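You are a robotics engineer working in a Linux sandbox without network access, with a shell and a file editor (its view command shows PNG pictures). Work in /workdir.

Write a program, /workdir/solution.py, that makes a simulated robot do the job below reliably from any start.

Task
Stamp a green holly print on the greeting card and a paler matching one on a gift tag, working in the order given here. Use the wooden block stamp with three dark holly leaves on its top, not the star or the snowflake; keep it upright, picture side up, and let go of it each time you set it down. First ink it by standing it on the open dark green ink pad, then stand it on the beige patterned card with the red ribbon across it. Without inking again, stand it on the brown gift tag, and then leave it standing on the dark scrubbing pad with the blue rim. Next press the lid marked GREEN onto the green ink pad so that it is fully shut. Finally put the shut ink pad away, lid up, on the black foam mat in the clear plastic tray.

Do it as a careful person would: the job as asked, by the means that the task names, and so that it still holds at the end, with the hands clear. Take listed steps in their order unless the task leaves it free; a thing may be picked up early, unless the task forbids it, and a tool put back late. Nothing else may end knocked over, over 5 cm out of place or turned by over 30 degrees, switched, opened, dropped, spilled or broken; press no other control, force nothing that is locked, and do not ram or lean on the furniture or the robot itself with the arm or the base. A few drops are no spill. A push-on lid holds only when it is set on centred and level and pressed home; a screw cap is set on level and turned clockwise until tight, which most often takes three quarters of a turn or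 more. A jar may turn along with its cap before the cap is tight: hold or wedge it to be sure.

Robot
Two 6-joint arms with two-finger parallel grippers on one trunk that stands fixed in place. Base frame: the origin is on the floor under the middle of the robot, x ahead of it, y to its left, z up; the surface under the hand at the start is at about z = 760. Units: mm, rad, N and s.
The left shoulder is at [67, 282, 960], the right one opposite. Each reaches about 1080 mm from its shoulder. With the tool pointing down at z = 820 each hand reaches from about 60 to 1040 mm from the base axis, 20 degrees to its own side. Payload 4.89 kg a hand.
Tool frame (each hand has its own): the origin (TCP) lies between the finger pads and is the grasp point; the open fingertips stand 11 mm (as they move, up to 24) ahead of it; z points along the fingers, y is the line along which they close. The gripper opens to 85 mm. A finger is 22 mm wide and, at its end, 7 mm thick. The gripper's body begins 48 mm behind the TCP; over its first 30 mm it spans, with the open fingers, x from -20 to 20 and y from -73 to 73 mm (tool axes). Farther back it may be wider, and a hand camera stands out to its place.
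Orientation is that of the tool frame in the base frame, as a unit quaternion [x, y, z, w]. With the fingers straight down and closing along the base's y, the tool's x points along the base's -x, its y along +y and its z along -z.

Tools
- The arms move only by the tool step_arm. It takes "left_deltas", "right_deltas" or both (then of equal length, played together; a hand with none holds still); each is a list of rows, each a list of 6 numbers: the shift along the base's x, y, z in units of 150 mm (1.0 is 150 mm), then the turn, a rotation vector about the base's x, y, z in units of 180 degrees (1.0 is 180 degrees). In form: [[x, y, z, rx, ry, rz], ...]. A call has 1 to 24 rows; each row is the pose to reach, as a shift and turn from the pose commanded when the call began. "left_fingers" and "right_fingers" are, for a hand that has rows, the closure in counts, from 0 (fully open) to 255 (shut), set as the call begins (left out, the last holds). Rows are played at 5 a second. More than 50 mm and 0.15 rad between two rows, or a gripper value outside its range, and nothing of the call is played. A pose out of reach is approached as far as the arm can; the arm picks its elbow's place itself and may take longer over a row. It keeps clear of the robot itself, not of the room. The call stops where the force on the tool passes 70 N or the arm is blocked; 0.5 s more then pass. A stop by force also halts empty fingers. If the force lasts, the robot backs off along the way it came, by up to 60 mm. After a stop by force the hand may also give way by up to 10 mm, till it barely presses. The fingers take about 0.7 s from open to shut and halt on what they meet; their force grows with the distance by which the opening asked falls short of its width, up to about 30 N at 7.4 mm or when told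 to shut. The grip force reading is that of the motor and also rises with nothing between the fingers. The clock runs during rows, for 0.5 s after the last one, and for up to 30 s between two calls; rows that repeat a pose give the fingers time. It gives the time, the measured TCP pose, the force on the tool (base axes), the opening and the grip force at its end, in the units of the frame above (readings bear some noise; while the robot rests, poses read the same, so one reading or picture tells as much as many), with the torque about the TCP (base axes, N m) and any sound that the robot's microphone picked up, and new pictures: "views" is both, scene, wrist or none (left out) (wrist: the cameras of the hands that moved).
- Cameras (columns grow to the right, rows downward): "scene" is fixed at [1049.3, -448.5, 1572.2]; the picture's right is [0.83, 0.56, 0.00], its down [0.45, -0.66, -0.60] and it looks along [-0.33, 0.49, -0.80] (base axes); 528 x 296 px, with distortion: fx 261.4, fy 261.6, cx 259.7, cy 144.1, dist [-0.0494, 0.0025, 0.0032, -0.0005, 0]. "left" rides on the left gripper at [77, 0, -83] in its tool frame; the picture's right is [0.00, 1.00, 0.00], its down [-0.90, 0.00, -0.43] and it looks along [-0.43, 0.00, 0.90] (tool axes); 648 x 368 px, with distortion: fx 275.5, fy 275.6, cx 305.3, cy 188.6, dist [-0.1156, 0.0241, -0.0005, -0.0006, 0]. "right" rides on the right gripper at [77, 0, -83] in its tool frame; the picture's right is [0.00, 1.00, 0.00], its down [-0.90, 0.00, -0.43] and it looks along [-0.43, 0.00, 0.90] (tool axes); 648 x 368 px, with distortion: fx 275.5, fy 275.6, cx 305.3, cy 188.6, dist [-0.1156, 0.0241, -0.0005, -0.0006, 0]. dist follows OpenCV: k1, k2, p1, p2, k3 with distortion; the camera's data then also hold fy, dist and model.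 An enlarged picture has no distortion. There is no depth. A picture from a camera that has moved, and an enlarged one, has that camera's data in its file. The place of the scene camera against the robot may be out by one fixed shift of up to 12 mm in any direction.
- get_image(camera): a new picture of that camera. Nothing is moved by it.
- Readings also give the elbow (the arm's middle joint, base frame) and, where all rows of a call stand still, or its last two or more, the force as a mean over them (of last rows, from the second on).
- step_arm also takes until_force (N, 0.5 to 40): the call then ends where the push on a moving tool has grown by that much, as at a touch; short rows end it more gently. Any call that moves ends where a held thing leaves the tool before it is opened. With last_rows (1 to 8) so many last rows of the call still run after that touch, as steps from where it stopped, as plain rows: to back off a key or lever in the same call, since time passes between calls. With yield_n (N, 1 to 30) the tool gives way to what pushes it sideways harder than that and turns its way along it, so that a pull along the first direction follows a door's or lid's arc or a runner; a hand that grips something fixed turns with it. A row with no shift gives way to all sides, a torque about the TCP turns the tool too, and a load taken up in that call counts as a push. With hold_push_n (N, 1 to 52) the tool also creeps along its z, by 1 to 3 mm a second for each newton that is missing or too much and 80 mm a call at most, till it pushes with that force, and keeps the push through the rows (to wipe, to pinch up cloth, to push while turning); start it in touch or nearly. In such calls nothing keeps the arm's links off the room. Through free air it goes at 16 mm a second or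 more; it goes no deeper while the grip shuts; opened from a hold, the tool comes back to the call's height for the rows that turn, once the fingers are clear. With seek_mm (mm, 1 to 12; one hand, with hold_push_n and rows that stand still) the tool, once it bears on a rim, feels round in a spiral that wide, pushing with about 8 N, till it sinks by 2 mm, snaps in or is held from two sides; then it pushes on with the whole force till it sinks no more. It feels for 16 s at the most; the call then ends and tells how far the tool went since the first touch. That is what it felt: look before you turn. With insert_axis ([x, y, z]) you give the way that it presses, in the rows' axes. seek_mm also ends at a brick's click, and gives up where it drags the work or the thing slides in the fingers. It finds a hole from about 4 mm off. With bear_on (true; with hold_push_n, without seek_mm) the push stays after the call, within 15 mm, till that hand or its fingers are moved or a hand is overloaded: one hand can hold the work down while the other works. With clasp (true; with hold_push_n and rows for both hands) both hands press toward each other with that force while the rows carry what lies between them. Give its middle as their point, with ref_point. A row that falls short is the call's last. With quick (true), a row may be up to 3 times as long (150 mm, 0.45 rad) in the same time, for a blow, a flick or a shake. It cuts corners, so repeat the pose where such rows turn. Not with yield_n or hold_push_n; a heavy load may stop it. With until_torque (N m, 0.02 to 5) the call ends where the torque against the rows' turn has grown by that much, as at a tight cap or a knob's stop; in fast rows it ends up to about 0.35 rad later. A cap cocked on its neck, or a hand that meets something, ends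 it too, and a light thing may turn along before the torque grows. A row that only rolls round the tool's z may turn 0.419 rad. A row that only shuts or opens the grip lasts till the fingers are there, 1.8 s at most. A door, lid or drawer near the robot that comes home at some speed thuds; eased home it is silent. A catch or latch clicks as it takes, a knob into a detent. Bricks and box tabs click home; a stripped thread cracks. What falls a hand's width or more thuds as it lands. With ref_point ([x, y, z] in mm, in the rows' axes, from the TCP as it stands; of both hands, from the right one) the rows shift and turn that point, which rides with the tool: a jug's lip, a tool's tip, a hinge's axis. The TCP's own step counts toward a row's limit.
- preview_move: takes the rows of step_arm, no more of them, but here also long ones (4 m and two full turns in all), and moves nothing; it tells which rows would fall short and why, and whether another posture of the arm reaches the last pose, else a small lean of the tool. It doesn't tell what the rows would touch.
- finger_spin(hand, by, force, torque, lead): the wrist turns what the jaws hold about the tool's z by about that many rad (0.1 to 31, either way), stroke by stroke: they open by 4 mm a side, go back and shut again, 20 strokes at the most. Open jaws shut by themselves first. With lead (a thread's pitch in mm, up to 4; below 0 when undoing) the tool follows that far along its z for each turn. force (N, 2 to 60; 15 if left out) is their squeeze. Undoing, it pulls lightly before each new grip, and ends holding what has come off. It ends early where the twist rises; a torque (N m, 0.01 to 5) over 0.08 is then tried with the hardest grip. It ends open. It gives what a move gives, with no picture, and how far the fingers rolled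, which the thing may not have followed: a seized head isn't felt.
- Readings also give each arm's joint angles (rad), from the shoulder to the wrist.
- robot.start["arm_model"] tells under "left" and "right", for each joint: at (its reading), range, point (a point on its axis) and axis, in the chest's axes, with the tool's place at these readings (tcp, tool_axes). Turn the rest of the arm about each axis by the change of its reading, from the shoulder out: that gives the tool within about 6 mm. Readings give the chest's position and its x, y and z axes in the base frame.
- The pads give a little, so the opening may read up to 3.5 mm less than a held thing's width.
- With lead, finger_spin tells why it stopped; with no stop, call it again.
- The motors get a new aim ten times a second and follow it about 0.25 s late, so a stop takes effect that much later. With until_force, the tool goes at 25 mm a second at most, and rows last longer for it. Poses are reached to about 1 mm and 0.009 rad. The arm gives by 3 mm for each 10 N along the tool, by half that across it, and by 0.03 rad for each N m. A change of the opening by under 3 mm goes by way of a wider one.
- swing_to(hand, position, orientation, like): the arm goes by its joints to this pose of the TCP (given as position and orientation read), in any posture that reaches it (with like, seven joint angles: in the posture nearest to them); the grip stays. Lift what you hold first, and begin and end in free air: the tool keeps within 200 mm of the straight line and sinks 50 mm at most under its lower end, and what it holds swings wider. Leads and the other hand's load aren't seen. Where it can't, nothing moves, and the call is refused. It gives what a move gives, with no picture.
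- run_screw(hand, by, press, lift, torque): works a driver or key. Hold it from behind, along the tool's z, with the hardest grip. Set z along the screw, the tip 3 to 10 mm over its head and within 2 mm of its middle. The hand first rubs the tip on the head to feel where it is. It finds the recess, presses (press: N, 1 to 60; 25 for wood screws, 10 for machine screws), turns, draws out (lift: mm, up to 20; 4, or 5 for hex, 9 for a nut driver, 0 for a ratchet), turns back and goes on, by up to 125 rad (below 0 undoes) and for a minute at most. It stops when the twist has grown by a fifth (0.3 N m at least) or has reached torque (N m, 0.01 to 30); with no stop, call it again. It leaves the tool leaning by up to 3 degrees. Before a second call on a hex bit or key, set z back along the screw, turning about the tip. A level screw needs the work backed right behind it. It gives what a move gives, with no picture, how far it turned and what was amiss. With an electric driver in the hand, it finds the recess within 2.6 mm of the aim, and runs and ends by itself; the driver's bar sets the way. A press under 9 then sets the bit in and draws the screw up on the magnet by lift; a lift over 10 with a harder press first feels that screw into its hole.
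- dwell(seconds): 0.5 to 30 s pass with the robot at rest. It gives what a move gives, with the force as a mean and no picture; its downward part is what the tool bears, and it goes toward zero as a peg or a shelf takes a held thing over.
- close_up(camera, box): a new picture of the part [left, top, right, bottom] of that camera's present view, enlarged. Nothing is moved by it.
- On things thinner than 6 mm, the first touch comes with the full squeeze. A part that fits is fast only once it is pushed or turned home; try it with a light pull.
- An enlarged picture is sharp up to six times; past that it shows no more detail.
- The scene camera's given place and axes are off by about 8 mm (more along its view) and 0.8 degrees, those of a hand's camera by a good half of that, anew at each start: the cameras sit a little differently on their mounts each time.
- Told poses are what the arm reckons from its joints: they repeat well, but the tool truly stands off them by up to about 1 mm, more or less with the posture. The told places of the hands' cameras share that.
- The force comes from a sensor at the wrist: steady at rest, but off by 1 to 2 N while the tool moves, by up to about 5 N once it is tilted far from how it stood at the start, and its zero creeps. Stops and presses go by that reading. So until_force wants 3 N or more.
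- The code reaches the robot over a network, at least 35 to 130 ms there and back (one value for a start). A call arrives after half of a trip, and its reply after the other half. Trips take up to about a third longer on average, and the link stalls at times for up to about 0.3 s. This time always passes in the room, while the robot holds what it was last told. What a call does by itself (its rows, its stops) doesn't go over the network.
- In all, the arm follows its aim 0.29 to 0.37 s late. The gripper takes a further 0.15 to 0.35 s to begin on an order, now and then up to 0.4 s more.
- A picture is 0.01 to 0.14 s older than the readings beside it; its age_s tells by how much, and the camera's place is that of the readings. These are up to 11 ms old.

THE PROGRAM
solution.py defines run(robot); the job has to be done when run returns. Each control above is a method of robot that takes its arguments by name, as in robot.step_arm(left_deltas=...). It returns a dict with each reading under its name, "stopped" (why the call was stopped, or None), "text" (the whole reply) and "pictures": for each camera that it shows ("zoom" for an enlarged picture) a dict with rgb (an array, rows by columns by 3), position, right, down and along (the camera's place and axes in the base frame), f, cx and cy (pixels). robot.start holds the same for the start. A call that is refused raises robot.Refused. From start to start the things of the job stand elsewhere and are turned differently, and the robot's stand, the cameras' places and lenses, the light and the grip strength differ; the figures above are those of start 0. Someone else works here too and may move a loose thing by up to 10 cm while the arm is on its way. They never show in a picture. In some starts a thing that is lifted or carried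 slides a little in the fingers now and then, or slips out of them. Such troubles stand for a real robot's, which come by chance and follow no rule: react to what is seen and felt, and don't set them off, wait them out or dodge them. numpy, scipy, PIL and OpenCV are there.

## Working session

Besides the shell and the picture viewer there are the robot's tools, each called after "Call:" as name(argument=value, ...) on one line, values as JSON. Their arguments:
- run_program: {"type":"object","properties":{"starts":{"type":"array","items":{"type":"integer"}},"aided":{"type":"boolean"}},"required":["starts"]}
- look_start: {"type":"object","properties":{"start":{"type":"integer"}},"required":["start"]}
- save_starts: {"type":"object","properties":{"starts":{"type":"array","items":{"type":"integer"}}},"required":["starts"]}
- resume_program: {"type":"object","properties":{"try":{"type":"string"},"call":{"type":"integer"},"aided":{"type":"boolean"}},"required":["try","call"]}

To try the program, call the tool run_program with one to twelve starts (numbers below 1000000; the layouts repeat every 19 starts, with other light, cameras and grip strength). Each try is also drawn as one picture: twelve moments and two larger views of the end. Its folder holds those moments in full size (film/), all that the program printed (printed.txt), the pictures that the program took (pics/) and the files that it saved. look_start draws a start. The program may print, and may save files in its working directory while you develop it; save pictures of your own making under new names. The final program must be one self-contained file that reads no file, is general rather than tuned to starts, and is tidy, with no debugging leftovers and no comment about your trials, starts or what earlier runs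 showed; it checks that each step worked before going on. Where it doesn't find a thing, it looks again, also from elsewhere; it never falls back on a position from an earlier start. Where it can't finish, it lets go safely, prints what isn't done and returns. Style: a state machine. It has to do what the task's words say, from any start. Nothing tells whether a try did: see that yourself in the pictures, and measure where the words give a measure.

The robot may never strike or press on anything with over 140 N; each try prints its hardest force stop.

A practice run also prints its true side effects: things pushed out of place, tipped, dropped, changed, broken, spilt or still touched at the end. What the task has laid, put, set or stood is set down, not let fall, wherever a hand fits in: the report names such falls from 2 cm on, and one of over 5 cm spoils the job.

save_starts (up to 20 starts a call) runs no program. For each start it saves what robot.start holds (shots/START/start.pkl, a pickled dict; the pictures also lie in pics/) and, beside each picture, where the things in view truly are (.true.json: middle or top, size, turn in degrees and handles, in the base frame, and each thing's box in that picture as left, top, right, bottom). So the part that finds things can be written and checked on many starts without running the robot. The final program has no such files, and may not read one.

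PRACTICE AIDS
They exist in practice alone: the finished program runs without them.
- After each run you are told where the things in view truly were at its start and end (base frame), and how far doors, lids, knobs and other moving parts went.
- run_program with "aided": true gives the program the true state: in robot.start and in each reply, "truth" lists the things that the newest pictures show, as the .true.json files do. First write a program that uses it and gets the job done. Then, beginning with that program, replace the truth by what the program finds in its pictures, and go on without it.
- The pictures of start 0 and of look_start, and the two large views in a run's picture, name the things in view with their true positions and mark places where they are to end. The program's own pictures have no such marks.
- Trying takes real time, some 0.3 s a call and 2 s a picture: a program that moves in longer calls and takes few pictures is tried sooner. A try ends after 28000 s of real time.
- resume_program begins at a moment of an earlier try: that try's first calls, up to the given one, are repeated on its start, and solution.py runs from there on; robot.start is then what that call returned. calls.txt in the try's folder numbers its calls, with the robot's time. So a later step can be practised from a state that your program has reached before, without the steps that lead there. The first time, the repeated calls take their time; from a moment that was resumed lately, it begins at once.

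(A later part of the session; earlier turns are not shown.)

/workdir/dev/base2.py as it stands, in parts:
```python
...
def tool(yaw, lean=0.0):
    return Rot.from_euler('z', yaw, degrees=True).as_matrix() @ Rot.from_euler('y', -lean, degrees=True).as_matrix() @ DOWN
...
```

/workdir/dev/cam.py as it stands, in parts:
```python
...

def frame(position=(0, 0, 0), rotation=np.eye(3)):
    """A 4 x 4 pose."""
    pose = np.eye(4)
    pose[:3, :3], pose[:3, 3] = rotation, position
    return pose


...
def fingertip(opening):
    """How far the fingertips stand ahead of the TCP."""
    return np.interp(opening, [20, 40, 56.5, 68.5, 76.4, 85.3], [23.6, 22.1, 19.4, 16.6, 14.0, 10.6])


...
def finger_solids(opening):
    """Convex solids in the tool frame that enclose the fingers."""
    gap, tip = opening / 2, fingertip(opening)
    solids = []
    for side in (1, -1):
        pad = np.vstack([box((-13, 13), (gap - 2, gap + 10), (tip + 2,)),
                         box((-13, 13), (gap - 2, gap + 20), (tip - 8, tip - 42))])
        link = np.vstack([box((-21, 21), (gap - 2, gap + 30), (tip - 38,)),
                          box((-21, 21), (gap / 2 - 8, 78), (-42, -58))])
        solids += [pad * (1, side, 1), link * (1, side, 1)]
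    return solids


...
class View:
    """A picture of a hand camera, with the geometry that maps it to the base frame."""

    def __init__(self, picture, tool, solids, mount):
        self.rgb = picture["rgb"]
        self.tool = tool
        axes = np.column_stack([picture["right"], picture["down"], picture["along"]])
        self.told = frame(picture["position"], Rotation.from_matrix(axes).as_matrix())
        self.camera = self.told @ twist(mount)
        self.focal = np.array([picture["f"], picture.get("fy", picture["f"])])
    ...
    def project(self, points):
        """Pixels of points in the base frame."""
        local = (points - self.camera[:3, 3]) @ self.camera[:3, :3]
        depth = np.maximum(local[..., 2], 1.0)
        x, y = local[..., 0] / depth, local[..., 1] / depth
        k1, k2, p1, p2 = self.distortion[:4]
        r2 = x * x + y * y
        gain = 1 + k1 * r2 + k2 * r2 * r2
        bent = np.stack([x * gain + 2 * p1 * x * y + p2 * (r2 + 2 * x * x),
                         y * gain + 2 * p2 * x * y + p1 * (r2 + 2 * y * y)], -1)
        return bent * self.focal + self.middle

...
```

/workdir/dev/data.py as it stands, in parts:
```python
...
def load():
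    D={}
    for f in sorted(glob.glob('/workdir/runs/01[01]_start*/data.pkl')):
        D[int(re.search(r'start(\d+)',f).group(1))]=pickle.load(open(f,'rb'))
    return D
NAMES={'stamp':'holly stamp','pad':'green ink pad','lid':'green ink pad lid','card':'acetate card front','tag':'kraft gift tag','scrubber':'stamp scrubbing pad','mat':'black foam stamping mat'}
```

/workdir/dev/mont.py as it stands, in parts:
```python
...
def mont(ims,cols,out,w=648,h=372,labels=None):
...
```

```bash
cd /workdir; cat > dev/vis.py <<'E'
import itertools
from collections import namedtuple

import cv2
import numpy as np
from scipy.ndimage import gaussian_filter1d
from scipy.optimize import least_squares
from scipy.spatial.transform import Rotation

TABLE = 760.0


# ---------------------------------------------------------------- geometry

def frame(position=(0, 0, 0), rotation=np.eye(3)):
    """A 4 x 4 pose."""
    pose = np.eye(4)
    pose[:3, :3], pose[:3, 3] = rotation, position
    return pose


def twist(change):
    """The pose for a shift (mm) and a rotation vector (degrees)."""
    return frame(change[:3], Rotation.from_rotvec(change[3:], degrees=True).as_matrix())


def level(x, y, z, yaw):
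    """The pose of something that stands level."""
    return twist((x, y, z, 0, 0, yaw))


def yaw_of(pose):
    """The turn about the vertical, read from the y axis so that it also suits a leaning tool."""
    return np.degrees(np.arctan2(-pose[0, 1], pose[1, 1]))


def wrap(degrees, period=360):
    return (degrees + period / 2) % period - period / 2


def apply(pose, points):
    return np.asarray(points, float) @ pose[:3, :3].T + pose[:3, 3]


def box(xs, ys, zs=(0,)):
    """All points with these coordinates."""
    return np.array(list(itertools.product(xs, ys, zs)), float)


def block(half_x, half_y, zs=(0,)):
    return box((-half_x, half_x), (-half_y, half_y), zs)


def patch(x_from, x_to, y_from, y_to):
    """Points spread over a rectangle."""
    return box(*(np.linspace(a, b, int((b - a) / 4) + 2) for a, b in ((x_from, x_to), (y_from, y_to))))


def ring(half_x, half_y):
    """Points along the edge of a rectangle."""
    points = patch(-half_x, half_x, -half_y, half_y)
    return points[(abs(points[:, :2]) >= (half_x, half_y)).any(axis=1)]


def grid(half_x, half_y, step):
    """Points of the plane z = 0, with x along the columns and y along the rows."""
    xs, ys = (np.arange(-round(half / step), round(half / step) + 1) * step for half in (half_x, half_y))
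    return np.dstack([*np.meshgrid(xs, ys), np.zeros((len(ys), len(xs)))])


def fingertip(opening):
    """How far the fingertips stand ahead of the TCP."""
    return np.interp(opening, [20, 40, 56.5, 68.5, 76.4, 85.3], [23.6, 22.1, 19.4, 16.6, 14.0, 10.6])


def finger_solids(opening):
    """Convex solids in the tool frame that enclose the fingers."""
    gap, tip = opening / 2, fingertip(opening)
    pad = np.vstack([box((-13, 13), (gap - 2, gap + 10), (tip + 2,)),
                     box((-13, 13), (gap - 2, gap + 18), (tip - 8, tip - 42))])
    link = np.vstack([box((-17, 17), (gap - 2, gap + 22), (tip - 38,)),
                      box((-20, 20), (gap - 12, 76), (-44, -58))])
    return [solid * (1, side, 1) for solid in (pad, link) for side in (1, -1)]


# ---------------------------------------------------------------- what the things look like

# A colour is given as log brightness, log red/green and log blue/green, each less that of the table.
Colour = namedtuple("Colour", "middle tolerance")
CREAM = Colour((0.6, 0.02, 0.0), (0.45, 0.12, 0.18))
LEAF = Colour((-0.7, 0.0, 0.08), (0.9, 0.2, 0.35))
FELT = Colour((-0.55, -0.27, 0.06), (0.65, 0.11, 0.2))
BAND = Colour((-0.3, -0.3, 0.06), (0.9, 0.15, 0.32))
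WHITE = Colour((0.65, -0.1, 0.25), (0.6, 0.12, 0.16))
BLACK = Colour((-0.7, -0.09, 0.22), (0.85, 0.2, 0.35))
RIBBON = Colour((0.05, 0.53, 0.03), (0.7, 0.3, 0.25))
BEIGE = Colour((0.4, -0.06, -0.03), (0.55, 0.11, 0.2))
KRAFT = Colour((0.15, 0.16, -0.1), (0.5, 0.085, 0.16))
FOAM = Colour((-0.65, -0.07, 0.25), (0.5, 0.13, 0.22))
BLUE = Colour((-0.15, -0.38, 0.45), (0.8, 0.22, 0.25))

# Areas are (colour, +1 where it must be or -1 where it must not, points); edges are (corners of a
# convex part, the colour change that is met on leaving it).  The origin is the middle of the top.
Model = namedtuple("Model", "name half height period step areas edges")


def stamp_model():
    def on_leaves(points):
        return [apply(level(0, 0, 0, angle), points) for angle in (-90, 28, 152)]

    face = grid(16, 16, 2).reshape(-1, 3)
    ribs = np.vstack(on_leaves(box(np.arange(1, 15), (0,))))
    bare = face[np.linalg.norm(face[:, None] - ribs, axis=2).min(axis=1) > 5.5]
    blade = np.vstack([box((4.2, 16.4), (-0.5, 0.5)), box((6.3, 13.3), (-2.6, 2.6)), box((9.7,), (-3.3, 3.3))])
    return Model("holly stamp", (20, 20), 24, 360, 1.25,
                 [(LEAF, 1, np.vstack(on_leaves(box(np.arange(6, 13), (-1.4, 1.4))))), (CREAM, 1, bare)],
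                 [(block(20, 20), (-2, 0, 0))] + [(leaf, (1, 0, 0)) for leaf in on_leaves(blade)])


def lid_model(name, height):
    dot = np.array([(6.1 * np.cos(a) - 31.3, 6.1 * np.sin(a), 0) for a in np.radians(np.arange(0, 360, 30))])
    band = np.vstack([patch(-39, -24, 10, 25), patch(-39, -24, -25, -10)])
    return Model(name, (48, 34), height, 360, 2.0,
                 [(WHITE, 1, np.vstack([patch(-17, 39, -25, -3), patch(-17, 39, 14, 25)])), (BAND, 1, band),
                  (BLACK, 1, ring(45.3, 31.2))],
                 [(box((-20.4, 42.3), (-28.1, 28.1)), (-1, 0, 0)), (dot, (-1, 0, 0)),
                  (block(48, 34, (0, 1 - height)), (1.5, 0, 0))])


STAMP = stamp_model()
LID = lid_model("lid", 12)
SHUT_PAD = lid_model("shut ink pad", 19.6)
PAD = Model("ink pad", (48, 34), 15.5, 180, 2.0,
            [(FELT, 1, patch(-36, 36, -22, 22)), (FELT, -1, ring(45, 31))],
            [(block(39.3, 25.4, (0, -2.5)), (0, 5, 0)),
             (np.vstack([block(48, 34, (-9, -14.5)), block(39.3, 25.4)]), (1.5, 0, 0))])
CARD = Model("card", (59, 60), 1, 360, 2.5,
             [(RIBBON, 1, patch(-55, 55, -3, 8)),
              (BEIGE, 1, np.vstack([patch(-54, 54, -55, -11), patch(-54, 54, 16, 55)]))],
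             [(block(58.5, 60), (0, 0, 4)), (box((-58.5, 58.5), (-6.5, 11.5)), (0, -2, 1))])
TAG = Model("gift tag", (25, 45), 0.4, 360, 2.0,
            [(KRAFT, 1, patch(-21, 21, -41, 33)), (KRAFT, -1, ring(30, 50))],
            [(np.vstack([box((-25, 25), (-45, 33.5)), box((-13.5, 13.5), (45,))]), (0, -8, 0))])
SCRUBBER = Model("scrubbing pad", (68, 44), 15, 180, 2.0,
                 [(FOAM, 1, patch(-56, 56, -32, 32)), (BLUE, 1, ring(63.5, 39.5))],
                 [(block(61, 36.5), (0.5, -3, 0)), (block(68, 44, (-4, -14)), (0, 2, -1))])
MAT = Model("foam mat", (64, 48), 16, 180, 2.5,
            [(FOAM, 1, patch(-60, 60, -44, 44)), (FOAM, -1, ring(77, 61)), (BLUE, -1, ring(64, 42))],
            [(block(64, 48, (0, -11)), (2, 0, 0))])


def evidence(colours, colour):
    """From +1 for that very colour to -1 for a clearly different one."""
    distance = (((colours - np.float32(colour.middle)) / np.float32(colour.tolerance)) ** 2).sum(axis=-1)
    return 2 / (1 + distance ** 2) - 1


# ---------------------------------------------------------------- pictures

Sighting = namedtuple("Sighting", "pose quality shown view")


class View:
    """A picture of a hand camera, with the geometry that maps it to the base frame."""

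    def __init__(self, picture, solids, mount, table_colour):
        logs = np.log(picture["rgb"].astype(np.float32) + 8)
        tint = cv2.GaussianBlur(logs[..., ::2] - logs[..., 1:2], (0, 0), 0.8)
        self.colours = np.dstack([logs.mean(axis=2), tint]) - np.float32(table_colour)
        axes = np.column_stack([picture["right"], picture["down"], picture["along"]])
        self.told = frame(picture["position"], Rotation.from_matrix(axes).as_matrix())
        self.camera = self.told @ twist(mount)
        self.focal = np.array([picture["f"], picture.get("fy", picture["f"])])
        self.middle = np.array([picture["cx"], picture["cy"]])
        self.distortion = picture.get("dist", np.zeros(5))
        self.clear = np.ones(logs.shape[:2], np.uint8)
        for solid in solids:
            cv2.fillConvexPoly(self.clear, cv2.convexHull(self.project(solid).astype(np.int32)), 0)

    def project(self, points):
        """Pixels of points in the base frame."""
        local = (points - self.camera[:3, 3]) @ self.camera[:3, :3]
        depth = np.maximum(local[..., 2], 1.0)
        x, y = local[..., 0] / depth, local[..., 1] / depth
        k1, k2, p1, p2 = self.distortion[:4]
        r2 = x * x + y * y
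        gain = 1 + k1 * r2 + k2 * r2 * r2
        bent = np.stack([x * gain + 2 * p1 * x * y + p2 * (r2 + 2 * x * x),
                         y * gain + 2 * p2 * x * y + p1 * (r2 + 2 * y * y)], axis=-1)
        return np.clip(bent * self.focal + self.middle, -9000, 9000)

    def sample(self, points):
        """Colours at a two-dimensional array of points, and which of them are in clear view."""
        pixels = self.project(points).astype(np.float32)
        colours = cv2.remap(self.colours, pixels, None, cv2.INTER_LINEAR, borderMode=cv2.BORDER_REPLICATE)
        return colours, cv2.remap(self.clear, pixels, None, cv2.INTER_NEAREST) > 0

    def agreement(self, model, poses):
        """For each pose and area of the model: the mean evidence, and the share that is in view."""
        results = []
        for colour, sign, points in model.areas:
            colours, seen = self.sample(points @ poses[:, :3, :3].transpose(0, 2, 1) + poses[:, None, :3, 3])
            results.append([(sign * evidence(colours, colour) * seen).mean(axis=1), seen.mean(axis=1)])
        return np.transpose(results, (1, 2, 0))

    def candidates(self, model, centre, radius):
        """The level poses about a centre at which the colours suit the model best."""
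        points = grid(*[radius + max(model.half) * 1.5] * 2, model.step) + centre
        colours, seen = self.sample(points)
        seen &= np.linalg.norm(points - self.camera[:3, 3], axis=2) < 2.4 * (self.camera[2, 3] - centre[2])
        maps = [sign * evidence(colours, colour) * seen for colour, sign, _ in model.areas]
        within = np.linalg.norm(points - centre, axis=2) <= radius
        peaks = []
        for yaw in range(0, model.period, 9):
            total = 0
            for image, (_, _, spots) in zip(maps, model.areas):
                cells = np.round(apply(level(0, 0, 0, yaw), spots)[:, :2] / model.step).astype(int)
                size = abs(cells).max()
                kernel = np.zeros((2 * size + 1, 2 * size + 1), np.float32)
                np.add.at(kernel, (cells[:, 1] + size, cells[:, 0] + size), 1 / len(cells))
                total = total + cv2.filter2D(image, -1, kernel, borderType=cv2.BORDER_CONSTANT)
            total = np.where(within, total / len(maps), -1)
            best = np.unravel_index(total.argmax(), total.shape)
            peaks.append((total[best], points[best], yaw))
        chosen = []
        for score, point, yaw in sorted(peaks, key=lambda peak: -peak[0]):
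            if score > 0.15 and all(np.linalg.norm(point - other) > 15 or abs(wrap(yaw - turned, model.period)) > 20
                                    for other, turned in chosen):
                chosen.append((point, yaw))
        return [level(*point, yaw) for point, yaw in chosen[:6]]

    def edges(self, model, pose, reach):
        """Looks across the model's edges for the nearest fitting step in colour, in the plane of its top."""
        eye = apply(np.linalg.inv(pose), self.camera[:3, 3])
        anchors, normals, changes = [], [], []
        for corners, change in model.edges:
            outline = seen_from(eye, corners)
            hull = cv2.convexHull(outline.astype(np.float32), returnPoints=False)[:, 0]
            for first, second in zip(hull, np.roll(hull, -1)):
                along = outline[second] - outline[first]
                length = np.linalg.norm(along)
                count = round(length / (max(model.half) / 14))
                for share in (np.arange(count) + 1) / (count + 1):
                    anchors.append(corners[first] + share * (corners[second] - corners[first]))
                    normals.append((along[1] / length, -along[0] / length))
                    changes.append(change)
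        anchors, normals = np.array(anchors), np.array(normals)
        blur = max(0.25, 0.8 * np.linalg.norm(eye) / self.focal[0])
        offsets = np.arange(-reach - 2 * blur, reach + 2 * blur, blur / 2)
        spots = seen_from(eye, anchors)[:, None] + normals[:, None] * offsets[:, None]
        profile, seen = 0, True
        for aside in (-0.8, 0, 0.8):
            line = spots + aside * normals[:, None, ::-1] * (1, -1)
            colours, clear = self.sample(apply(pose, np.pad(line, ((0, 0), (0, 0), (0, 1)))))
            profile, seen = profile + np.einsum("nkc,nc->nk", colours, changes) / 3, seen & clear
        slope = np.maximum(gaussian_filter1d(profile, 2, axis=1, order=1, mode="nearest"), 0)
        peak = (slope * np.exp(-(offsets / (1.5 * reach)) ** 2)).argmax(axis=1)
        near = slope * (abs(np.arange(len(offsets)) - peak[:, None]) <= 4)
        strength = near.sum(axis=1)
        found = (near ** 2 @ offsets) / ((near ** 2).sum(axis=1) + 1e-12)
        targets = seen_from(eye, anchors) + normals * found[:, None]
        keep = seen.all(axis=1)
        return eye, anchors[keep], normals[keep], targets[keep], strength[keep], blur

    def fit(self, model, pose, freedom=(10, 10, 0, 0, 0, 10)):
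        """Draws a pose onto the edges in the picture; freedom is its spread in mm and degrees."""
        support = 0
        for reach in np.array((2.2, 1.6, 1.0, 0.7)) * model.step:
            eye, anchors, normals, targets, strength, blur = self.edges(model, pose, reach)
            if len(anchors) < 20:
                break

            def gaps(change):
                return ((seen_from(eye, apply(twist(change), anchors)) - targets) * normals).sum(axis=1)

            start, change = gaps(np.zeros(6)), np.zeros(6)
            slopes = np.column_stack([(gaps(0.01 * step) - start) * 100 for step in np.diag(freedom)])
            for scale in (reach, reach / 2, reach / 3, reach / 4):
                weights = np.clip(strength / 0.5, 0, 1) ** 2 / (1 + ((start + slopes @ change) / scale) ** 2)
                change = -np.linalg.solve((slopes.T * weights) @ slopes + np.eye(6), (slopes.T * weights) @ start)
            pose = pose @ twist(change * freedom)
            support = np.mean((strength > 0.2) & (abs(start + slopes @ change) < 0.5 * model.step + 0.3 * blur))
        match, shown = self.agreement(model, pose[None])[:, 0]
        global DBG; DBG = (match / (shown + 0.03), support)
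        return Sighting(pose, min(*(match / (shown + 0.03)), 1) * 0.5 + support * 0.5, shown.min(), self)


def seen_from(eye, points):
    """Where points appear on the plane z = 0 to an eye."""
    return (eye + (points - eye) * (eye[2] / (eye[2] - points[:, 2:])))[:, :2]
E
cat > dev/t_det.py <<'E'
import sys,time; sys.path.insert(0,'dev')
import vis; from vis import *; from data import *
np.set_printoptions(precision=2,suppress=True,linewidth=160)
cv2.setNumThreads(1)
D=load(); M=pickle.load(open('dev/mounts.pkl','rb'))
MOD={'stamp':STAMP,'pad':PAD,'lid':LID,'card':CARD,'tag':TAG,'scrubber':SCRUBBER,'mat':MAT}
OFF={'mat':90}
def mk(e,m=np.zeros(6),ref=np.zeros(3),k='pic'): return View(e[k],[apply(frame(*e['pose']),s) for s in finger_solids(e['width'])],m,ref)
def refs(d):
    ref={}
    for side,es in (('right',d[:4]),('left',d[4:8])):
        px=[]
        for e in es:
            c,ok=mk(e).sample(grid(250,300,8)+(620,0,760)); px.append(c[ok])
        ref[side]=np.median(np.vstack(px),0)
    return ref
if __name__=='__main__':
    out=[]
    for s in list(D)[int(sys.argv[1])::2]:
        d=D[s]; ref=refs(d); t0=time.time()
        for i,e in enumerate(d[:8]):
            v=mk(e,np.zeros(6),ref[e['side']])
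            for kind,m in MOD.items():
                t=d[-1]['truth'][NAMES[kind]]
                c=np.r_[v.camera[:2,3]+v.camera[:2,2]*300,TABLE+m.height]
                vis_=v.agreement(m,level(*t['centre'][:2],c[2],t['yaw']+OFF.get(kind,0))[None])[1,0].min()
                res=[]
                for p in v.candidates(m,c,330):
                    g=v.fit(m,p); res.append((g.pose,g.quality,g.shown,vis.DBG))
                out.append(dict(s=s,i=i,kind=kind,t=t,vis=vis_,res=res,dist=np.linalg.norm(c[:2]-t['centre'][:2]),cam=v.camera))
        print(s,time.time()-t0,flush=True)
    pickle.dump(out,open(f'dev/det{sys.argv[1]}.pkl','wb'))
E
cat > dev/t_det2.py <<'E'
import sys; sys.path.insert(0,'dev')
from t_det import *
out=pickle.load(open('dev/det0.pkl','rb'))+pickle.load(open('dev/det1.pkl','rb'))
for kind,m in MOD.items():
    good=[];bad=[];miss=[];yawbad=[]
    for o in out:
        if o['kind']!=kind: continue
        t=o['t']; tr=[r for r in o['res'] if np.linalg.norm(r[0][:2,3]-t['centre'][:2])<14]
        for r in o['res']:
            if np.linalg.norm(r[0][:2,3]-t['centre'][:2])>=14 and r[2]>0.5: bad.append((round(float(r[1]),2),o['s'],o['i'],r[0][:2,3].round().tolist(),round(float(np.linalg.norm(r[0][:2,3]-t['centre'][:2]))),round(float(r[2]),2)))
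        if o['vis']>0.85 and o['dist']<320:
            if not tr: miss.append((o['s'],o['i']))
            else:
                b=max(tr,key=lambda r:r[1]); good.append((b[1],*b[3][0],b[3][1]))
                dy=wrap(yaw_of(b[0])-t['yaw']-OFF.get(kind,0),m.period if kind!='stamp' else 90)
                if abs(dy)>4: yawbad.append((o['s'],o['i'],round(dy),round(float(b[1]),2)))
    print(kind,len(good),'miss',miss,'\n   pct0/5/50',np.percentile(good,[0,5,50],axis=0).T.round(2).tolist(),'\n   yawbad',len(yawbad),yawbad[:8],'\n   false',sorted(bad)[::-1][:4])
E
export OMP_NUM_THREADS=1 OPENBLAS_NUM_THREADS=1; (python3 dev/t_det.py 0 & python3 dev/t_det.py 1; wait) | tail -2; python3 dev/t_det2.py
```

```text
32 25.049173593521118
31 25.424818754196167
stamp 37 miss [(19, 7), (5, 7)] 
   pct0/5/50 [[0.3, 0.56, 0.74], [-0.01, 0.25, 0.59], [0.19, 0.73, 0.96], [0.41, 0.72, 0.95]] 
   yawbad 0 [] 
   false [(0.42, 5, 4, [661.0, 251.0], 22, 1.0), (0.41, 31, 5, [714.0, 250.0], 18, 1.0), (0.41, 21, 7, [758.0, 318.0], 20, 1.0), (0.4, 32, 7, [603.0, 181.0], 23, 1.0)]
pad 42 miss [] 
   pct0/5/50 [[0.59, 0.66, 0.81], [0.57, 0.73, 0.92], [0.74, 0.77, 0.84], [0.56, 0.62, 0.79]] 
   yawbad 0 [] 
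   false [(0.79, 29, 4, [885.0, 158.0], 15, 0.92), (0.62, 22, 4, [890.0, 199.0], 23, 0.72), (0.6, 22, 4, [888.0, 200.0], 25, 0.74), (0.59, 29, 4, [883.0, 158.0], 18, 0.91)]
lid 57 miss [] 
   pct0/5/50 [[0.31, 0.5, 0.77], [0.86, 0.91, 0.96], [0.14, 0.33, 0.86], [0.45, 0.59, 0.83], [0.38, 0.49, 0.84]] 
   yawbad 0 [] 
   false [(0.21, 32, 4, [735.0, 107.0], 15, 0.97), (0.19, 31, 4, [734.0, 161.0], 16, 1.0), (0.17, 29, 4, [777.0, 163.0], 24, 1.0), (0.17, 28, 7, [816.0, 167.0], 18, 1.0)]
card 45 miss [] 
   pct0/5/50 [[0.69, 0.74, 0.89], [0.81, 0.87, 0.92], [0.68, 0.72, 0.78], [0.65, 0.68, 1.0]] 
   yawbad 1 [(19, 1, -180, 0.74)] 
   false [(0.84, 28, 6, [904.0, -96.0], 17, 1.0), (0.79, 22, 5, [915.0, -65.0], 26, 0.57), (0.79, 5, 5, [916.0, -65.0], 27, 0.55), (0.78, 28, 5, [920.0, -73.0], 26, 0.56)]
tag 40 miss [(19, 0)] 
   pct0/5/50 [[0.8, 0.83, 0.92], [0.73, 0.85, 0.95], [0.71, 0.77, 0.83], [0.76, 0.83, 1.0]] 
   yawbad 1 [(19, 4, 4, 0.86)] 
   false [(0.74, 20, 0, [741.0, -22.0], 16, 1.0), (0.73, 19, 0, [756.0, 109.0], 20, 1.0), (0.73, 19, 0, [756.0, 107.0], 18, 1.0), (0.61, 19, 0, [759.0, 108.0], 20, 1.0)]
scrubber 33 miss [] 
   pct0/5/50 [[0.11, 0.24, 0.52], [0.74, 0.76, 0.86], [-0.08, -0.02, 0.34], [0.26, 0.46, 0.74]] 
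   yawbad 0 [] 
   false [(0.55, 25, 5, [613.0, 73.0], 34, 0.56), (0.54, 28, 5, [624.0, 52.0], 31, 0.61), (0.5, 19, 5, [630.0, 56.0], 30, 0.63), (0.33, 31, 4, [607.0, 17.0], 33, 0.7)]
mat 43 miss [(20, 3)] 
   pct0/5/50 [[0.6, 0.66, 0.79], [0.64, 0.71, 0.77], [0.69, 0.79, 0.89], [0.82, 0.85, 0.87], [0.42, 0.55, 0.85]] 
   yawbad 0 [] 
   false [(0.67, 19, 6, [896.0, -204.0], 32, 0.62), (0.65, 21, 6, [806.0, -219.0], 16, 0.71), (0.64, 25, 6, [858.0, -219.0], 16, 0.61), (0.63, 20, 3, [841.0, -291.0], 15, 1.0)]
```

```bash
cd /workdir; cat >> dev/vis.py <<'E'


def best_of(sightings):
    return max(sightings, key=lambda seen: seen.quality + 0.2 * seen.shown, default=None)


def calibrate(groups):
    """The camera's offset on its mount that makes all sightings of each thing agree."""
    bundles = []
    for model, sightings in groups:
        best = best_of(sightings).pose
        bundle = []
        for seen in sightings:
            turned = yaw_of(seen.pose) - yaw_of(best)
            if np.linalg.norm(seen.pose[:3, 3] - best[:3, 3]) < 25 and abs(wrap(turned, 180)) < 6:
                corners = apply(seen.pose @ level(0, 0, 0, wrap(turned, 180) - turned), block(*model.half))
                bundle.append((seen.view.told, apply(np.linalg.inv(seen.view.camera), corners * 0.5 + seen.pose[:3, 3] * 0.5)))
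        bundles.append((best[2, 3], bundle))

    def misfit(mount):
        gaps = [mount / (4, 4, 4, 0.35, 0.35, 0.35)]
        for height, bundle in bundles:
            spots = []
            for told, rays in bundle:
                camera = told @ twist(mount)
                spots.append(seen_from(camera[:3, 3] - (0, 0, height), apply(camera, rays) - (0, 0, height)))
            gaps.append((spots - np.mean(spots, axis=0)).ravel())
        return np.concatenate(gaps)

    r = least_squares(misfit, np.zeros(6), loss="soft_l1", f_scale=0.7)
    global DBG; DBG = r.fun[6:]
    return r.x
E
cat > dev/t_cal2.py <<'E'
import sys; sys.path.insert(0,'dev')
from t_det import *
def tp(d,kind):
    t=d[-1]['truth'][NAMES[kind]]; return level(*t['centre'][:2],TABLE+MOD[kind].height,t['yaw']+OFF.get(kind,0))
if __name__=='__main__':
  M2={}; E={k:[] for k in MOD}
  for s,d in D.items():
    ref=refs(d)
    for side,es in (('right',d[:4]),('left',d[4:8])):
        m=np.zeros(6)
        for it in range(2):
            vs=[mk(e,m,ref[side]) for e in es]; groups=[]
            for kind,mod in MOD.items():
                ss=[]
                for v in vs:
                    P=tp(d,kind)
                    if v.agreement(mod,P[None])[1,0].min()<0.9: continue
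                    g=best_of([v.fit(mod,p) for p in v.candidates(mod,P[:3,3],16)]) if it==0 else v.fit(mod,P)
                    if g and g.quality>0.5 and g.shown>0.9: ss.append(g)
                if len(ss)>1: groups.append((mod,ss))
            m=calibrate(groups)
        M2[s,side]=m
        print(s,side,m,m-M[s,side],'rms %.2f'%np.sqrt((vis.DBG**2).mean()),len(vis.DBG)//8)
    for e in d[8:]:
        kind=[k for k,n in NAMES.items() if e['tag'].split(' ',1)[1]==n][0]; P=tp(d,kind)
        for k in ('pic','zoom'):
            v=mk(e,M2[s,e['side']],ref[e['side']],k); g=v.fit(MOD[kind],P@level(1.5,-1,0,2))
            T=frame(*e['pose']); err=(g.pose[:3,3]-P[:3,3]); err=apply(level(0,0,0,-yaw_of(T)),err)
            E[kind].append((k=='zoom',err[0],err[1],wrap(yaw_of(g.pose)-yaw_of(P)),g.quality,vis.DBG[1],*vis.DBG[0]))
  pickle.dump(M2,open('dev/mounts2.pkl','wb'))
  for k,v in E.items():
    v=np.array(v)
    for z in (0,1):
        w=v[v[:,0]==z,1:]; print('%-9s'%k,z,'mean',w.mean(0),'sd',w[:,:3].std(0),'max',abs(w[:,:3]).max(0),'min',w[:,3:].min(0))
E
python3 dev/t_cal2.py
```

```text
19 right [0. 0. 0. 0. 0. 0.] [-1.11  0.68 -2.4  -0.02 -0.27 -0.21] rms nan 0
19 left [ -1.54  -1.84 -10.55  -0.01   0.07   0.37] [ 0.04  2.76 -7.38 -0.06 -0.04  0.02] rms 0.11 8
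5 right [-4.64 -3.17 -1.87  0.16 -0.08 -0.17] [-1.96  0.13 -0.74 -0.05  0.28 -0.04] rms 0.11 3
5 left [-4.32 -0.82 -0.76  0.26  0.03  0.42] [-0.35  1.72 -0.29  0.08 -0.02  0.3 ] rms 0.24 12
20 right [ 0.92  2.4  -6.07 -0.25  0.09 -0.37] [ 1.41  0.76 -3.    0.1  -0.09 -0.35] rms 0.11 3
20 left [ -3.02  -1.85 -10.78  -0.36   0.05  -0.57] [-0.04  1.82 -7.19 -0.29  0.05 -0.22] rms 0.45 9
21 right [-2.51 -0.22 -1.64 -0.55  0.12  0.12] [-0.35 -0.28 -1.41 -0.17  0.08 -0.11] rms 0.26 4
21 left [-0.35 -2.94  7.01 -0.68  0.04 -0.44] [ 0.99 -2.59  3.63 -0.67 -0.08 -0.42] rms 0.35 12
22 right [ 0.43  0.42 -0.55 -0.03  0.03 -0.06] [ 1.02 -1.72 -0.02 -0.18 -0.25 -0.12] rms 0.05 3
22 left [  0.55  -4.08 -10.35  -0.12   0.22  -0.2 ] [ 0.31  1.79 -8.03 -0.09 -0.03 -0.1 ] rms 0.20 17
23 right [-3.57 -4.88  3.1  -0.18 -0.39  0.45] [ 2.28 -3.2  -0.62 -0.54 -0.34  0.31] rms 0.30 7
23 left [3.89 6.9  0.12 0.48 0.12 0.02] [ 1.44  3.93 -3.02  0.32 -0.2  -0.02] rms 0.19 11
25 right [ 0.7   1.81 -4.91 -0.19  0.1  -0.02] [ 0.52  0.45 -4.42 -0.05 -0.04 -0.01] rms 0.06 4
25 left [ 0.03 -2.13  4.33 -0.08  0.22  0.04] [-0.51 -1.4   1.81 -0.21  0.08  0.06] rms 0.16 11
26 right [ 1.68  2.08  1.08 -0.54  0.05 -0.59] [-1.21 -0.01 -0.72 -0.1   0.25 -0.18] rms 0.18 8
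26 left [-1.22 -6.73 -7.65  0.27 -0.26 -0.12] [ -1.2   -4.36 -11.66   0.2   -0.24  -0.01] rms 0.20 15
27 right [ 3.6  -2.4  -2.43  0.59 -0.15 -0.54] [-0.82  1.62 -1.06  0.15  0.15  0.02] rms 0.25 9
27 left [ 0.67 -1.12  8.95 -0.28  0.11  0.15] [-0.51 -1.79  8.47 -0.19  0.    0.14] rms 0.25 14
28 right [ 0.18 -2.31 -2.64 -0.35 -0.61  0.85] [ 0.77 -1.25 -5.02 -0.48 -0.33  1.13] rms 0.49 6
28 left [-1.9  -3.14  3.33  0.45  0.17 -0.18] [ 0.01  0.34  3.72  0.13  0.08 -0.2 ] rms 0.16 11
29 right [ 4.31 -6.83  3.52 -0.51 -0.83  0.18] [ 2.71 -3.53  1.21 -0.68 -0.43  0.54] rms 1.38 7
29 left [ 1.6   4.01  3.56 -0.65 -0.45 -0.23] [ 1.86 -0.12 -4.41 -0.62 -0.3  -0.07] rms 0.26 14
30 right [-3.41  2.57 -3.52  0.32  0.37 -0.37] [-0.36  0.78 -2.36 -0.05  0.18 -0.37] rms 0.27 6
30 left [ 0.17  0.31  1.12 -0.08 -0.03 -0.35] [ 0.54  0.57  0.59 -0.22 -0.04 -0.17] rms 0.33 12
31 right [-0.87  1.26 -4.66  0.01  0.    0.3 ] [ 0.95  0.86 -3.71 -0.01 -0.13  0.11] rms 0.17 8
31 left [-2.29  1.97 -5.76 -0.01  0.16 -0.46] [ 0.16  2.89 -8.   -0.29 -0.03 -0.01] rms 0.37 15
32 right [ 3.16  1.53  2.46 -0.13 -0.03 -0.27] [ 0.11  0.32 -0.79  0.   -0.   -0.03] rms 0.14 10
32 left [ 5.63  6.86  5.46 -0.02 -0.06  0.01] [ 6.88  6.19  3.5   0.    0.01 -0.02] rms 0.25 12
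stamp     0 mean [0.17 0.06 0.39 0.8  0.91 0.86 0.69] sd [0.66 0.43 0.23] max [1.76 1.   0.81] min [0.48 0.83 0.63 0.06]
stamp     1 mean [0.44 0.36 0.36 0.86 0.93 0.9  0.8 ] sd [0.65 0.43 0.21] max [1.46 1.23 0.69] min [0.53 0.84 0.8  0.18]
pad       0 mean [0.04 0.13 0.03 0.86 0.88 0.92 0.85] sd [0.84 0.49 0.28] max [2.28 1.03 0.61] min [0.74 0.65 0.86 0.82]
pad       1 mean [0.21 0.38 0.03 0.89 0.96 0.91 0.83] sd [0.7  0.47 0.32] max [1.87 1.41 0.8 ] min [0.79 0.72 0.83 0.77]
lid       0 mean [0.15 0.04 0.02 0.82 0.99 0.94 0.65 0.89] sd [0.56 0.51 0.06] max [1.42 1.07 0.18] min [0.68 0.93 0.86 0.38 0.79]
lid       1 mean [0.29 0.23 0.06 0.8  0.99 0.91 0.61 0.85] sd [0.56 0.49 0.07] max [1.26 1.14 0.22] min [0.68 0.9  0.8  0.37 0.73]
card      0 mean [-0.56  0.3   0.16  0.86  1.    0.77  0.74] sd [0.69 0.58 0.1 ] max [2.57 1.7  0.46] min [0.78 0.99 0.55 0.62]
card      1 mean [-0.37  0.51  0.14  0.86  1.    0.78  0.74] sd [0.72 0.56 0.09] max [2.35 1.76 0.38] min [0.78 0.98 0.56 0.62]
tag       0 mean [ 0.13 -0.    0.15  0.92  1.    0.94  0.84] sd [0.6  0.51 0.32] max [1.51 1.09 0.71] min [0.89 1.   0.86 0.78]
tag       1 mean [0.32 0.22 0.15 0.91 1.   0.91 0.84] sd [0.59 0.52 0.3 ] max [1.37 1.33 0.74] min [0.82 1.   0.64 0.78]
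scrubber  0 mean [-0.28 -0.01  0.07  0.79  0.94  0.84  0.66] sd [0.55 0.74 0.3 ] max [1.38 1.66 0.6 ] min [0.48 0.62 0.67 0.34]
scrubber  1 mean [-0.05  0.14  0.09  0.75  0.88  0.78  0.69] sd [0.56 0.74 0.3 ] max [1.23 1.53 0.61] min [0.44 0.56 0.45 0.32]
mat       0 mean [0.08 0.29 0.05 0.84 0.91 0.8  0.87 0.88] sd [1.73 1.15 1.52] max [5.22 3.6  6.1 ] min [0.44 0.21 0.65 0.67 0.85]
mat       1 mean [ 0.06  0.27 -0.17  0.84  0.91  0.8   0.86  0.88] sd [1.8  1.25 1.02] max [5.93 3.17 4.71] min [0.47 0.2  0.57 0.64 0.86]/workdir/dev/t_cal2.py:23: RuntimeWarning: Mean of empty slice.
  print(s,side,m,m-M[s,side],'rms %.2f'%np.sqrt((vis.DBG**2).mean()),len(vis.DBG)//8)
numpy/_core/_methods.py:144: RuntimeWarning: invalid value encountered in scalar divide
  ret = ret.dtype.type(ret / rcount)
```

```bash
cd /workdir; sed -i 's/self.middle = np.array(\[picture\["cx"\], picture\["cy"\]\])/self.middle = np.array([picture["cx"], picture["cy"]]) - 0.5/; s/(4, 4, 4, 0.35, 0.35, 0.35)/(3.5, 3.5, 6, 0.35, 0.35, 0.35)/' dev/vis.py
cat >> dev/t_det.py <<'E'
def overlay(v,rgb,model,pose,reach=None):
    im=rgb[:,:,::-1].copy()
    eye,anchors,normals,targets,strength,blur=v.edges(model,pose,reach or 0.7*model.step)
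    for a,t,s in zip(anchors,targets,strength):
        u=v.project(apply(pose,a)); cv2.circle(im,tuple(np.round(u*8).astype(int).tolist()),8,(0,255,0),-1,cv2.LINE_AA,3)
        u=v.project(apply(pose,np.r_[t,0])); cv2.circle(im,tuple(np.round(u*8).astype(int).tolist()),6,(0,0,255) if s>0.2 else (255,0,0),-1,cv2.LINE_AA,3)
    return im
E
cat > dev/t_ov.py <<'E'
import sys; sys.path.insert(0,'dev')
from t_det import *; from t_cal2 import tp; from mont import mont
M2=pickle.load(open('dev/mounts2.pkl','rb'))
ims=[];lab=[]
for kind,s,tag in [('mat',26,'look'),('mat',27,'low'),('mat',31,'look'),('scrubber',26,'look'),('scrubber',22,'low'),('pad',31,'low'),('pad',22,'look'),('stamp',26,'low'),('stamp',31,'low')]:
    d=D[s]; e=[e for e in d if e['tag']==tag+' '+NAMES[kind]][0]; v=mk(e,(M if kind=='mat' else M2)[s,e['side']],refs(d)[e['side']],'zoom'); P=tp(d,kind)
    g=v.fit(MOD[kind],P); ims.append(overlay(v,(255*(e['zoom']['rgb']/255.)**0.7).astype(np.uint8),MOD[kind],g.pose)); lab.append(f'{s} {g.pose[:2,3]-P[:2,3]} {vis.DBG[0]} {vis.DBG[1]:.2f}')
mont(ims,3,'view/m.png',labels=lab)
E
python3 dev/t_ov.py; python3 dev/t_cal2.py 2>/dev/null | tail -14 | cut -c1-110
```

```text
stamp     0 mean [ 0.1  -0.04  0.37  0.8   0.91  0.86  0.69] sd [0.67 0.42 0.23] max [1.83 1.03 0.78] min [0.4
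stamp     1 mean [0.14 0.04 0.33 0.86 0.93 0.9  0.8 ] sd [0.66 0.42 0.22] max [1.72 0.9  0.68] min [0.54 0.84 
pad       0 mean [-0.01  0.03  0.02  0.86  0.88  0.92  0.85] sd [0.84 0.48 0.28] max [2.34 1.1  0.59] min [0.7
pad       1 mean [-0.05  0.11  0.01  0.89  0.95  0.91  0.83] sd [0.7  0.46 0.33] max [2.08 1.12 0.78] min [0.7
lid       0 mean [ 0.09 -0.06  0.01  0.82  0.99  0.94  0.65  0.89] sd [0.57 0.49 0.06] max [1.48 1.13 0.16] mi
lid       1 mean [ 0.05 -0.05  0.03  0.8   0.99  0.91  0.61  0.85] sd [0.56 0.47 0.07] max [1.46 1.   0.19] mi
card      0 mean [-0.62  0.2   0.15  0.86  1.    0.77  0.74] sd [0.7  0.56 0.1 ] max [2.59 1.57 0.45] min [0.7
card      1 mean [-0.6   0.27  0.13  0.86  1.    0.78  0.74] sd [0.72 0.55 0.09] max [2.58 1.61 0.38] min [0.7
tag       0 mean [ 0.08 -0.1   0.14  0.92  1.    0.94  0.84] sd [0.61 0.5  0.32] max [1.56 0.94 0.7 ] min [0.8
tag       1 mean [ 0.06 -0.06  0.13  0.91  1.    0.91  0.84] sd [0.6 0.5 0.3] max [1.55 1.05 0.72] min [0.82 1
scrubber  0 mean [-0.35 -0.12  0.06  0.78  0.93  0.83  0.66] sd [0.56 0.72 0.31] max [1.46 1.75 0.61] min [0.4
scrubber  1 mean [-0.2  -0.07  0.06  0.74  0.87  0.78  0.68] sd [0.57 0.73 0.3 ] max [1.35 1.69 0.59] min [0.4
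mat       0 mean [-0.09 -0.1  -0.01  0.85  0.92  0.79  0.87  0.88] sd [1.49 1.07 1.6 ] max [5.75 2.98 7.95] mi
mat       1 mean [-0.23  0.05 -0.15  0.85  0.91  0.8   0.86  0.88] sd [1.49 1.02 1.07] max [5.7  2.92 4.95] mi
```

View /workdir/view/m.png

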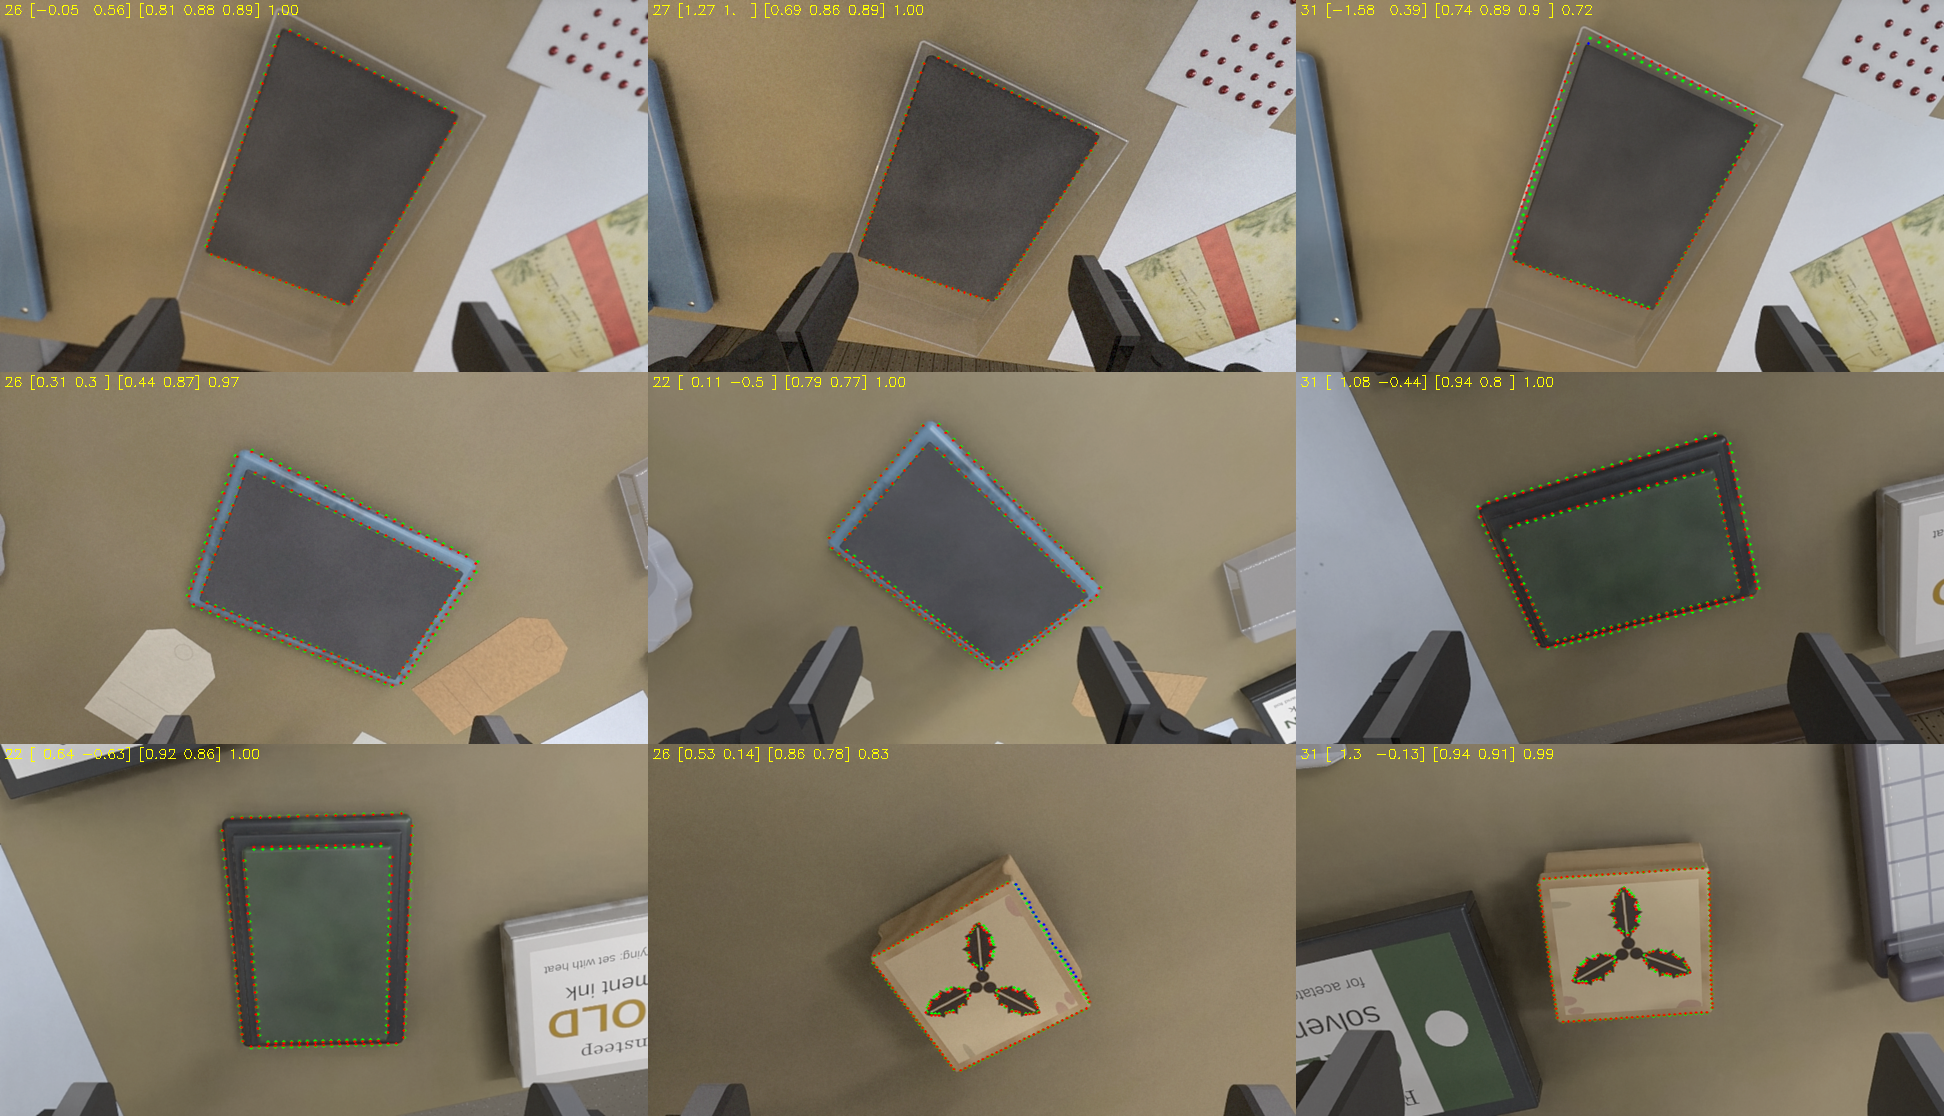

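```bash
cd /workdir; sed -i 's/\[(block(64, 48, (0, -11)), (2, 0, 0))\]/[(block(64, 48, (0, -11)), (0.3, 3, -3.5))]/' dev/vis.py
cat > dev/t_res.py <<'E'
import sys; sys.path.insert(0,'dev')
from t_det import *; from t_cal2 import tp
M2=pickle.load(open('dev/mounts2.pkl','rb'))
for kind,mod in MOD.items():
    R={}; err=[]; col=[]
    for s,d in D.items():
        ref=refs(d)
        for e in d[8:]:
            if e['tag'].split(' ',1)[1]!=NAMES[kind]: continue
            v=mk(e,(M if kind=='mat' else M2)[s,e['side']],ref[e['side']],'zoom'); P=tp(d,kind); g=v.fit(mod,P@level(2,-2,0,2)); err.append(np.r_[g.pose[:2,3]-P[:2,3],wrap(yaw_of(g.pose)-yaw_of(P)),g.quality])
            for pi,part in enumerate(mod.edges):
                eye,an,no,ta,st,bl=v.edges(mod._replace(edges=[part]),g.pose,1.6)
                off=((ta-seen_from(eye,an))*no).sum(1); near=((eye[:2]-an[:,:2])*no).sum(1)>0; ax=abs(no[:,0])>0.7
                for o,n_,a,s_ in zip(off,near,ax,st): R.setdefault((pi,'x' if a else 'y','near' if n_ else 'far'),[]).append((o,s_))
            for c,sg,p in mod.areas: 
                cc,ok=v.sample(apply(g.pose,p)[None]); col.append(np.median(cc[0],0))
    print(kind,np.mean(err,0),np.std(err,0),np.abs(err).max(0))
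    print('   ',' | '.join('%d%s %s %.2f s%.2f'%(*k,*np.median(R[k],0)) for k in sorted(R)))
    col=np.array(col).reshape(-1,len(mod.areas),3)
    for i in range(len(mod.areas)):
        if mod.areas[i][1]>0: print('      col',np.percentile(col[:,i],[0,50,100],axis=0).T.round(2).tolist())
E
python3 dev/t_res.py
```

```text
stamp [ 0.14 -0.1   0.52  0.84] [0.57 0.56 1.08 0.13] [1.33 1.82 5.99 0.96]
    0x far -0.04 s0.85 | 0x near -0.00 s0.84 | 0y far -0.09 s0.86 | 0y near -0.04 s0.73 | 1x far -0.03 s0.99 | 1x near -0.33 s0.97 | 1y far 0.17 s0.76 | 1y near -0.18 s0.25 | 2x far 0.11 s0.97 | 2x near -0.10 s0.98 | 2y far -0.15 s0.88 | 2y near -0.37 s0.92 | 3x far 0.17 s1.02 | 3x near 0.01 s0.96 | 3y far -0.05 s0.89 | 3y near -0.51 s0.92
      col [[-1.13, -0.79, -0.5], [-0.03, 0.03, 0.07], [0.09, 0.19, 0.22]]
      col [[0.2, 0.42, 0.56], [0.0, 0.02, 0.03], [-0.03, -0.01, 0.01]]
pad [-0.02  0.11  0.01  0.89] [0.7  0.46 0.32 0.04] [2.03 0.98 0.78 0.94]
    0x far 0.36 s0.44 | 0x near 0.42 s0.35 | 0y far 0.24 s0.47 | 0y near 0.49 s0.39 | 1x far -0.59 s0.79 | 1x near -0.63 s0.64 | 1y far -0.66 s0.92 | 1y near -0.59 s0.81
      col [[-0.81, -0.55, -0.41], [-0.26, -0.25, -0.24], [0.04, 0.08, 0.11]]
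lid [ 0.02 -0.06  0.03  0.8 ] [0.55 0.49 0.07 0.05] [1.46 1.04 0.19 0.87]
    0x far -0.07 s1.24 | 0x near -0.13 s0.52 | 0y far 0.29 s1.13 | 0y near -0.02 s1.27 | 1x far 0.28 s0.67 | 1x near -0.18 s0.61 | 1y far 0.49 s0.58 | 1y near -0.35 s0.61 | 2x far -0.15 s0.45 | 2x near -0.32 s0.93 | 2y far -0.30 s0.59 | 2y near 0.02 s0.50
      col [[0.48, 0.71, 0.84], [-0.1, -0.1, -0.09], [0.25, 0.26, 0.27]]
      col [[-0.32, -0.04, 0.18], [-0.29, -0.28, -0.26], [0.09, 0.15, 0.19]]
      col [[-0.81, -0.51, -0.33], [-0.15, -0.14, -0.13], [0.29, 0.3, 0.31]]
card [-0.38  0.54  0.13  0.86] [0.64 0.64 0.09 0.03] [2.23 1.58 0.39 0.88]
    0x far -0.13 s1.21 | 0x near -0.30 s1.04 | 0y far -0.01 s1.19 | 0y near -0.11 s1.16 | 1x far 0.09 s1.27 | 1x near -0.09 s1.28 | 1y far 0.06 s0.85 | 1y near 0.14 s0.87
      col [[-0.19, 0.02, 0.22], [0.51, 0.55, 0.58], [0.02, 0.03, 0.04]]
      col [[0.18, 0.41, 0.55], [-0.07, -0.06, -0.06], [-0.04, -0.03, -0.02]]
tag [ 0.01 -0.09  0.13  0.91] [0.54 0.57 0.3  0.02] [1.64 1.2  0.72 0.93]
    0x far 0.17 s0.69 | 0x near 0.22 s0.77 | 0y far 0.13 s0.67 | 0y near 0.12 s0.79
      col [[0.06, 0.22, 0.39], [0.12, 0.14, 0.15], [-0.11, -0.09, -0.08]]
scrubber [-0.21  0.06  0.06  0.74] [0.68 0.62 0.3  0.12] [2.05 1.18 0.59 0.92]
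    0x far -0.28 s0.69 | 0x near -0.15 s0.83 | 0y far 0.30 s0.70 | 0y near 0.25 s0.80 | 1x far -0.85 s0.86 | 1x near -0.17 s0.95 | 1y far -0.84 s0.80 | 1y near -0.64 s0.93
      col [[-0.75, -0.52, -0.33], [-0.11, -0.11, -0.1], [0.31, 0.32, 0.33]]
      col [[-0.26, -0.03, 0.14], [-0.4, -0.37, -0.27], [0.35, 0.43, 0.46]]
mat [-0.1  -0.46  0.61  0.75] [0.97 1.61 2.   0.12] [2.27 4.56 9.79 0.93]
    0x far -0.53 s0.62 | 0x near -0.37 s0.62 | 0y far -0.05 s0.66
      col [[-0.88, -0.69, -0.58], [-0.04, -0.03, -0.03], [0.16, 0.17, 0.18]]
```

```bash
cd /workdir; cat > dev/t_mat.py <<'E'
import sys; sys.path.insert(0,'dev')
from t_det import *; from t_cal2 import tp; from mont import mont
import ortho
ims=[];lab=[]
for s,tag in [(19,'look'),(23,'look'),(29,'low'),(31,'look')]:
    d=D[s]; e=[e for e in d if e['tag']==tag+' '+NAMES['mat']][0]; v=mk(e,M[s,'right'],refs(d)['right'],'zoom'); P=tp(d,'mat')
    c,_=v.sample(apply(P,grid(110,65,0.35)))
    ims.append(ortho.grid(np.repeat(np.clip(128+c[...,:1]*130,0,255),3,2).astype(np.uint8),110,65,0.35))
    ims.append(np.clip(128+(3*c[...,1]-3.5*c[...,2])*130,0,255).astype(np.uint8))
mont(ims,2,'view/m.png',w=630,h=374)
E
python3 dev/t_mat.py
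```

```text
(no output)
```

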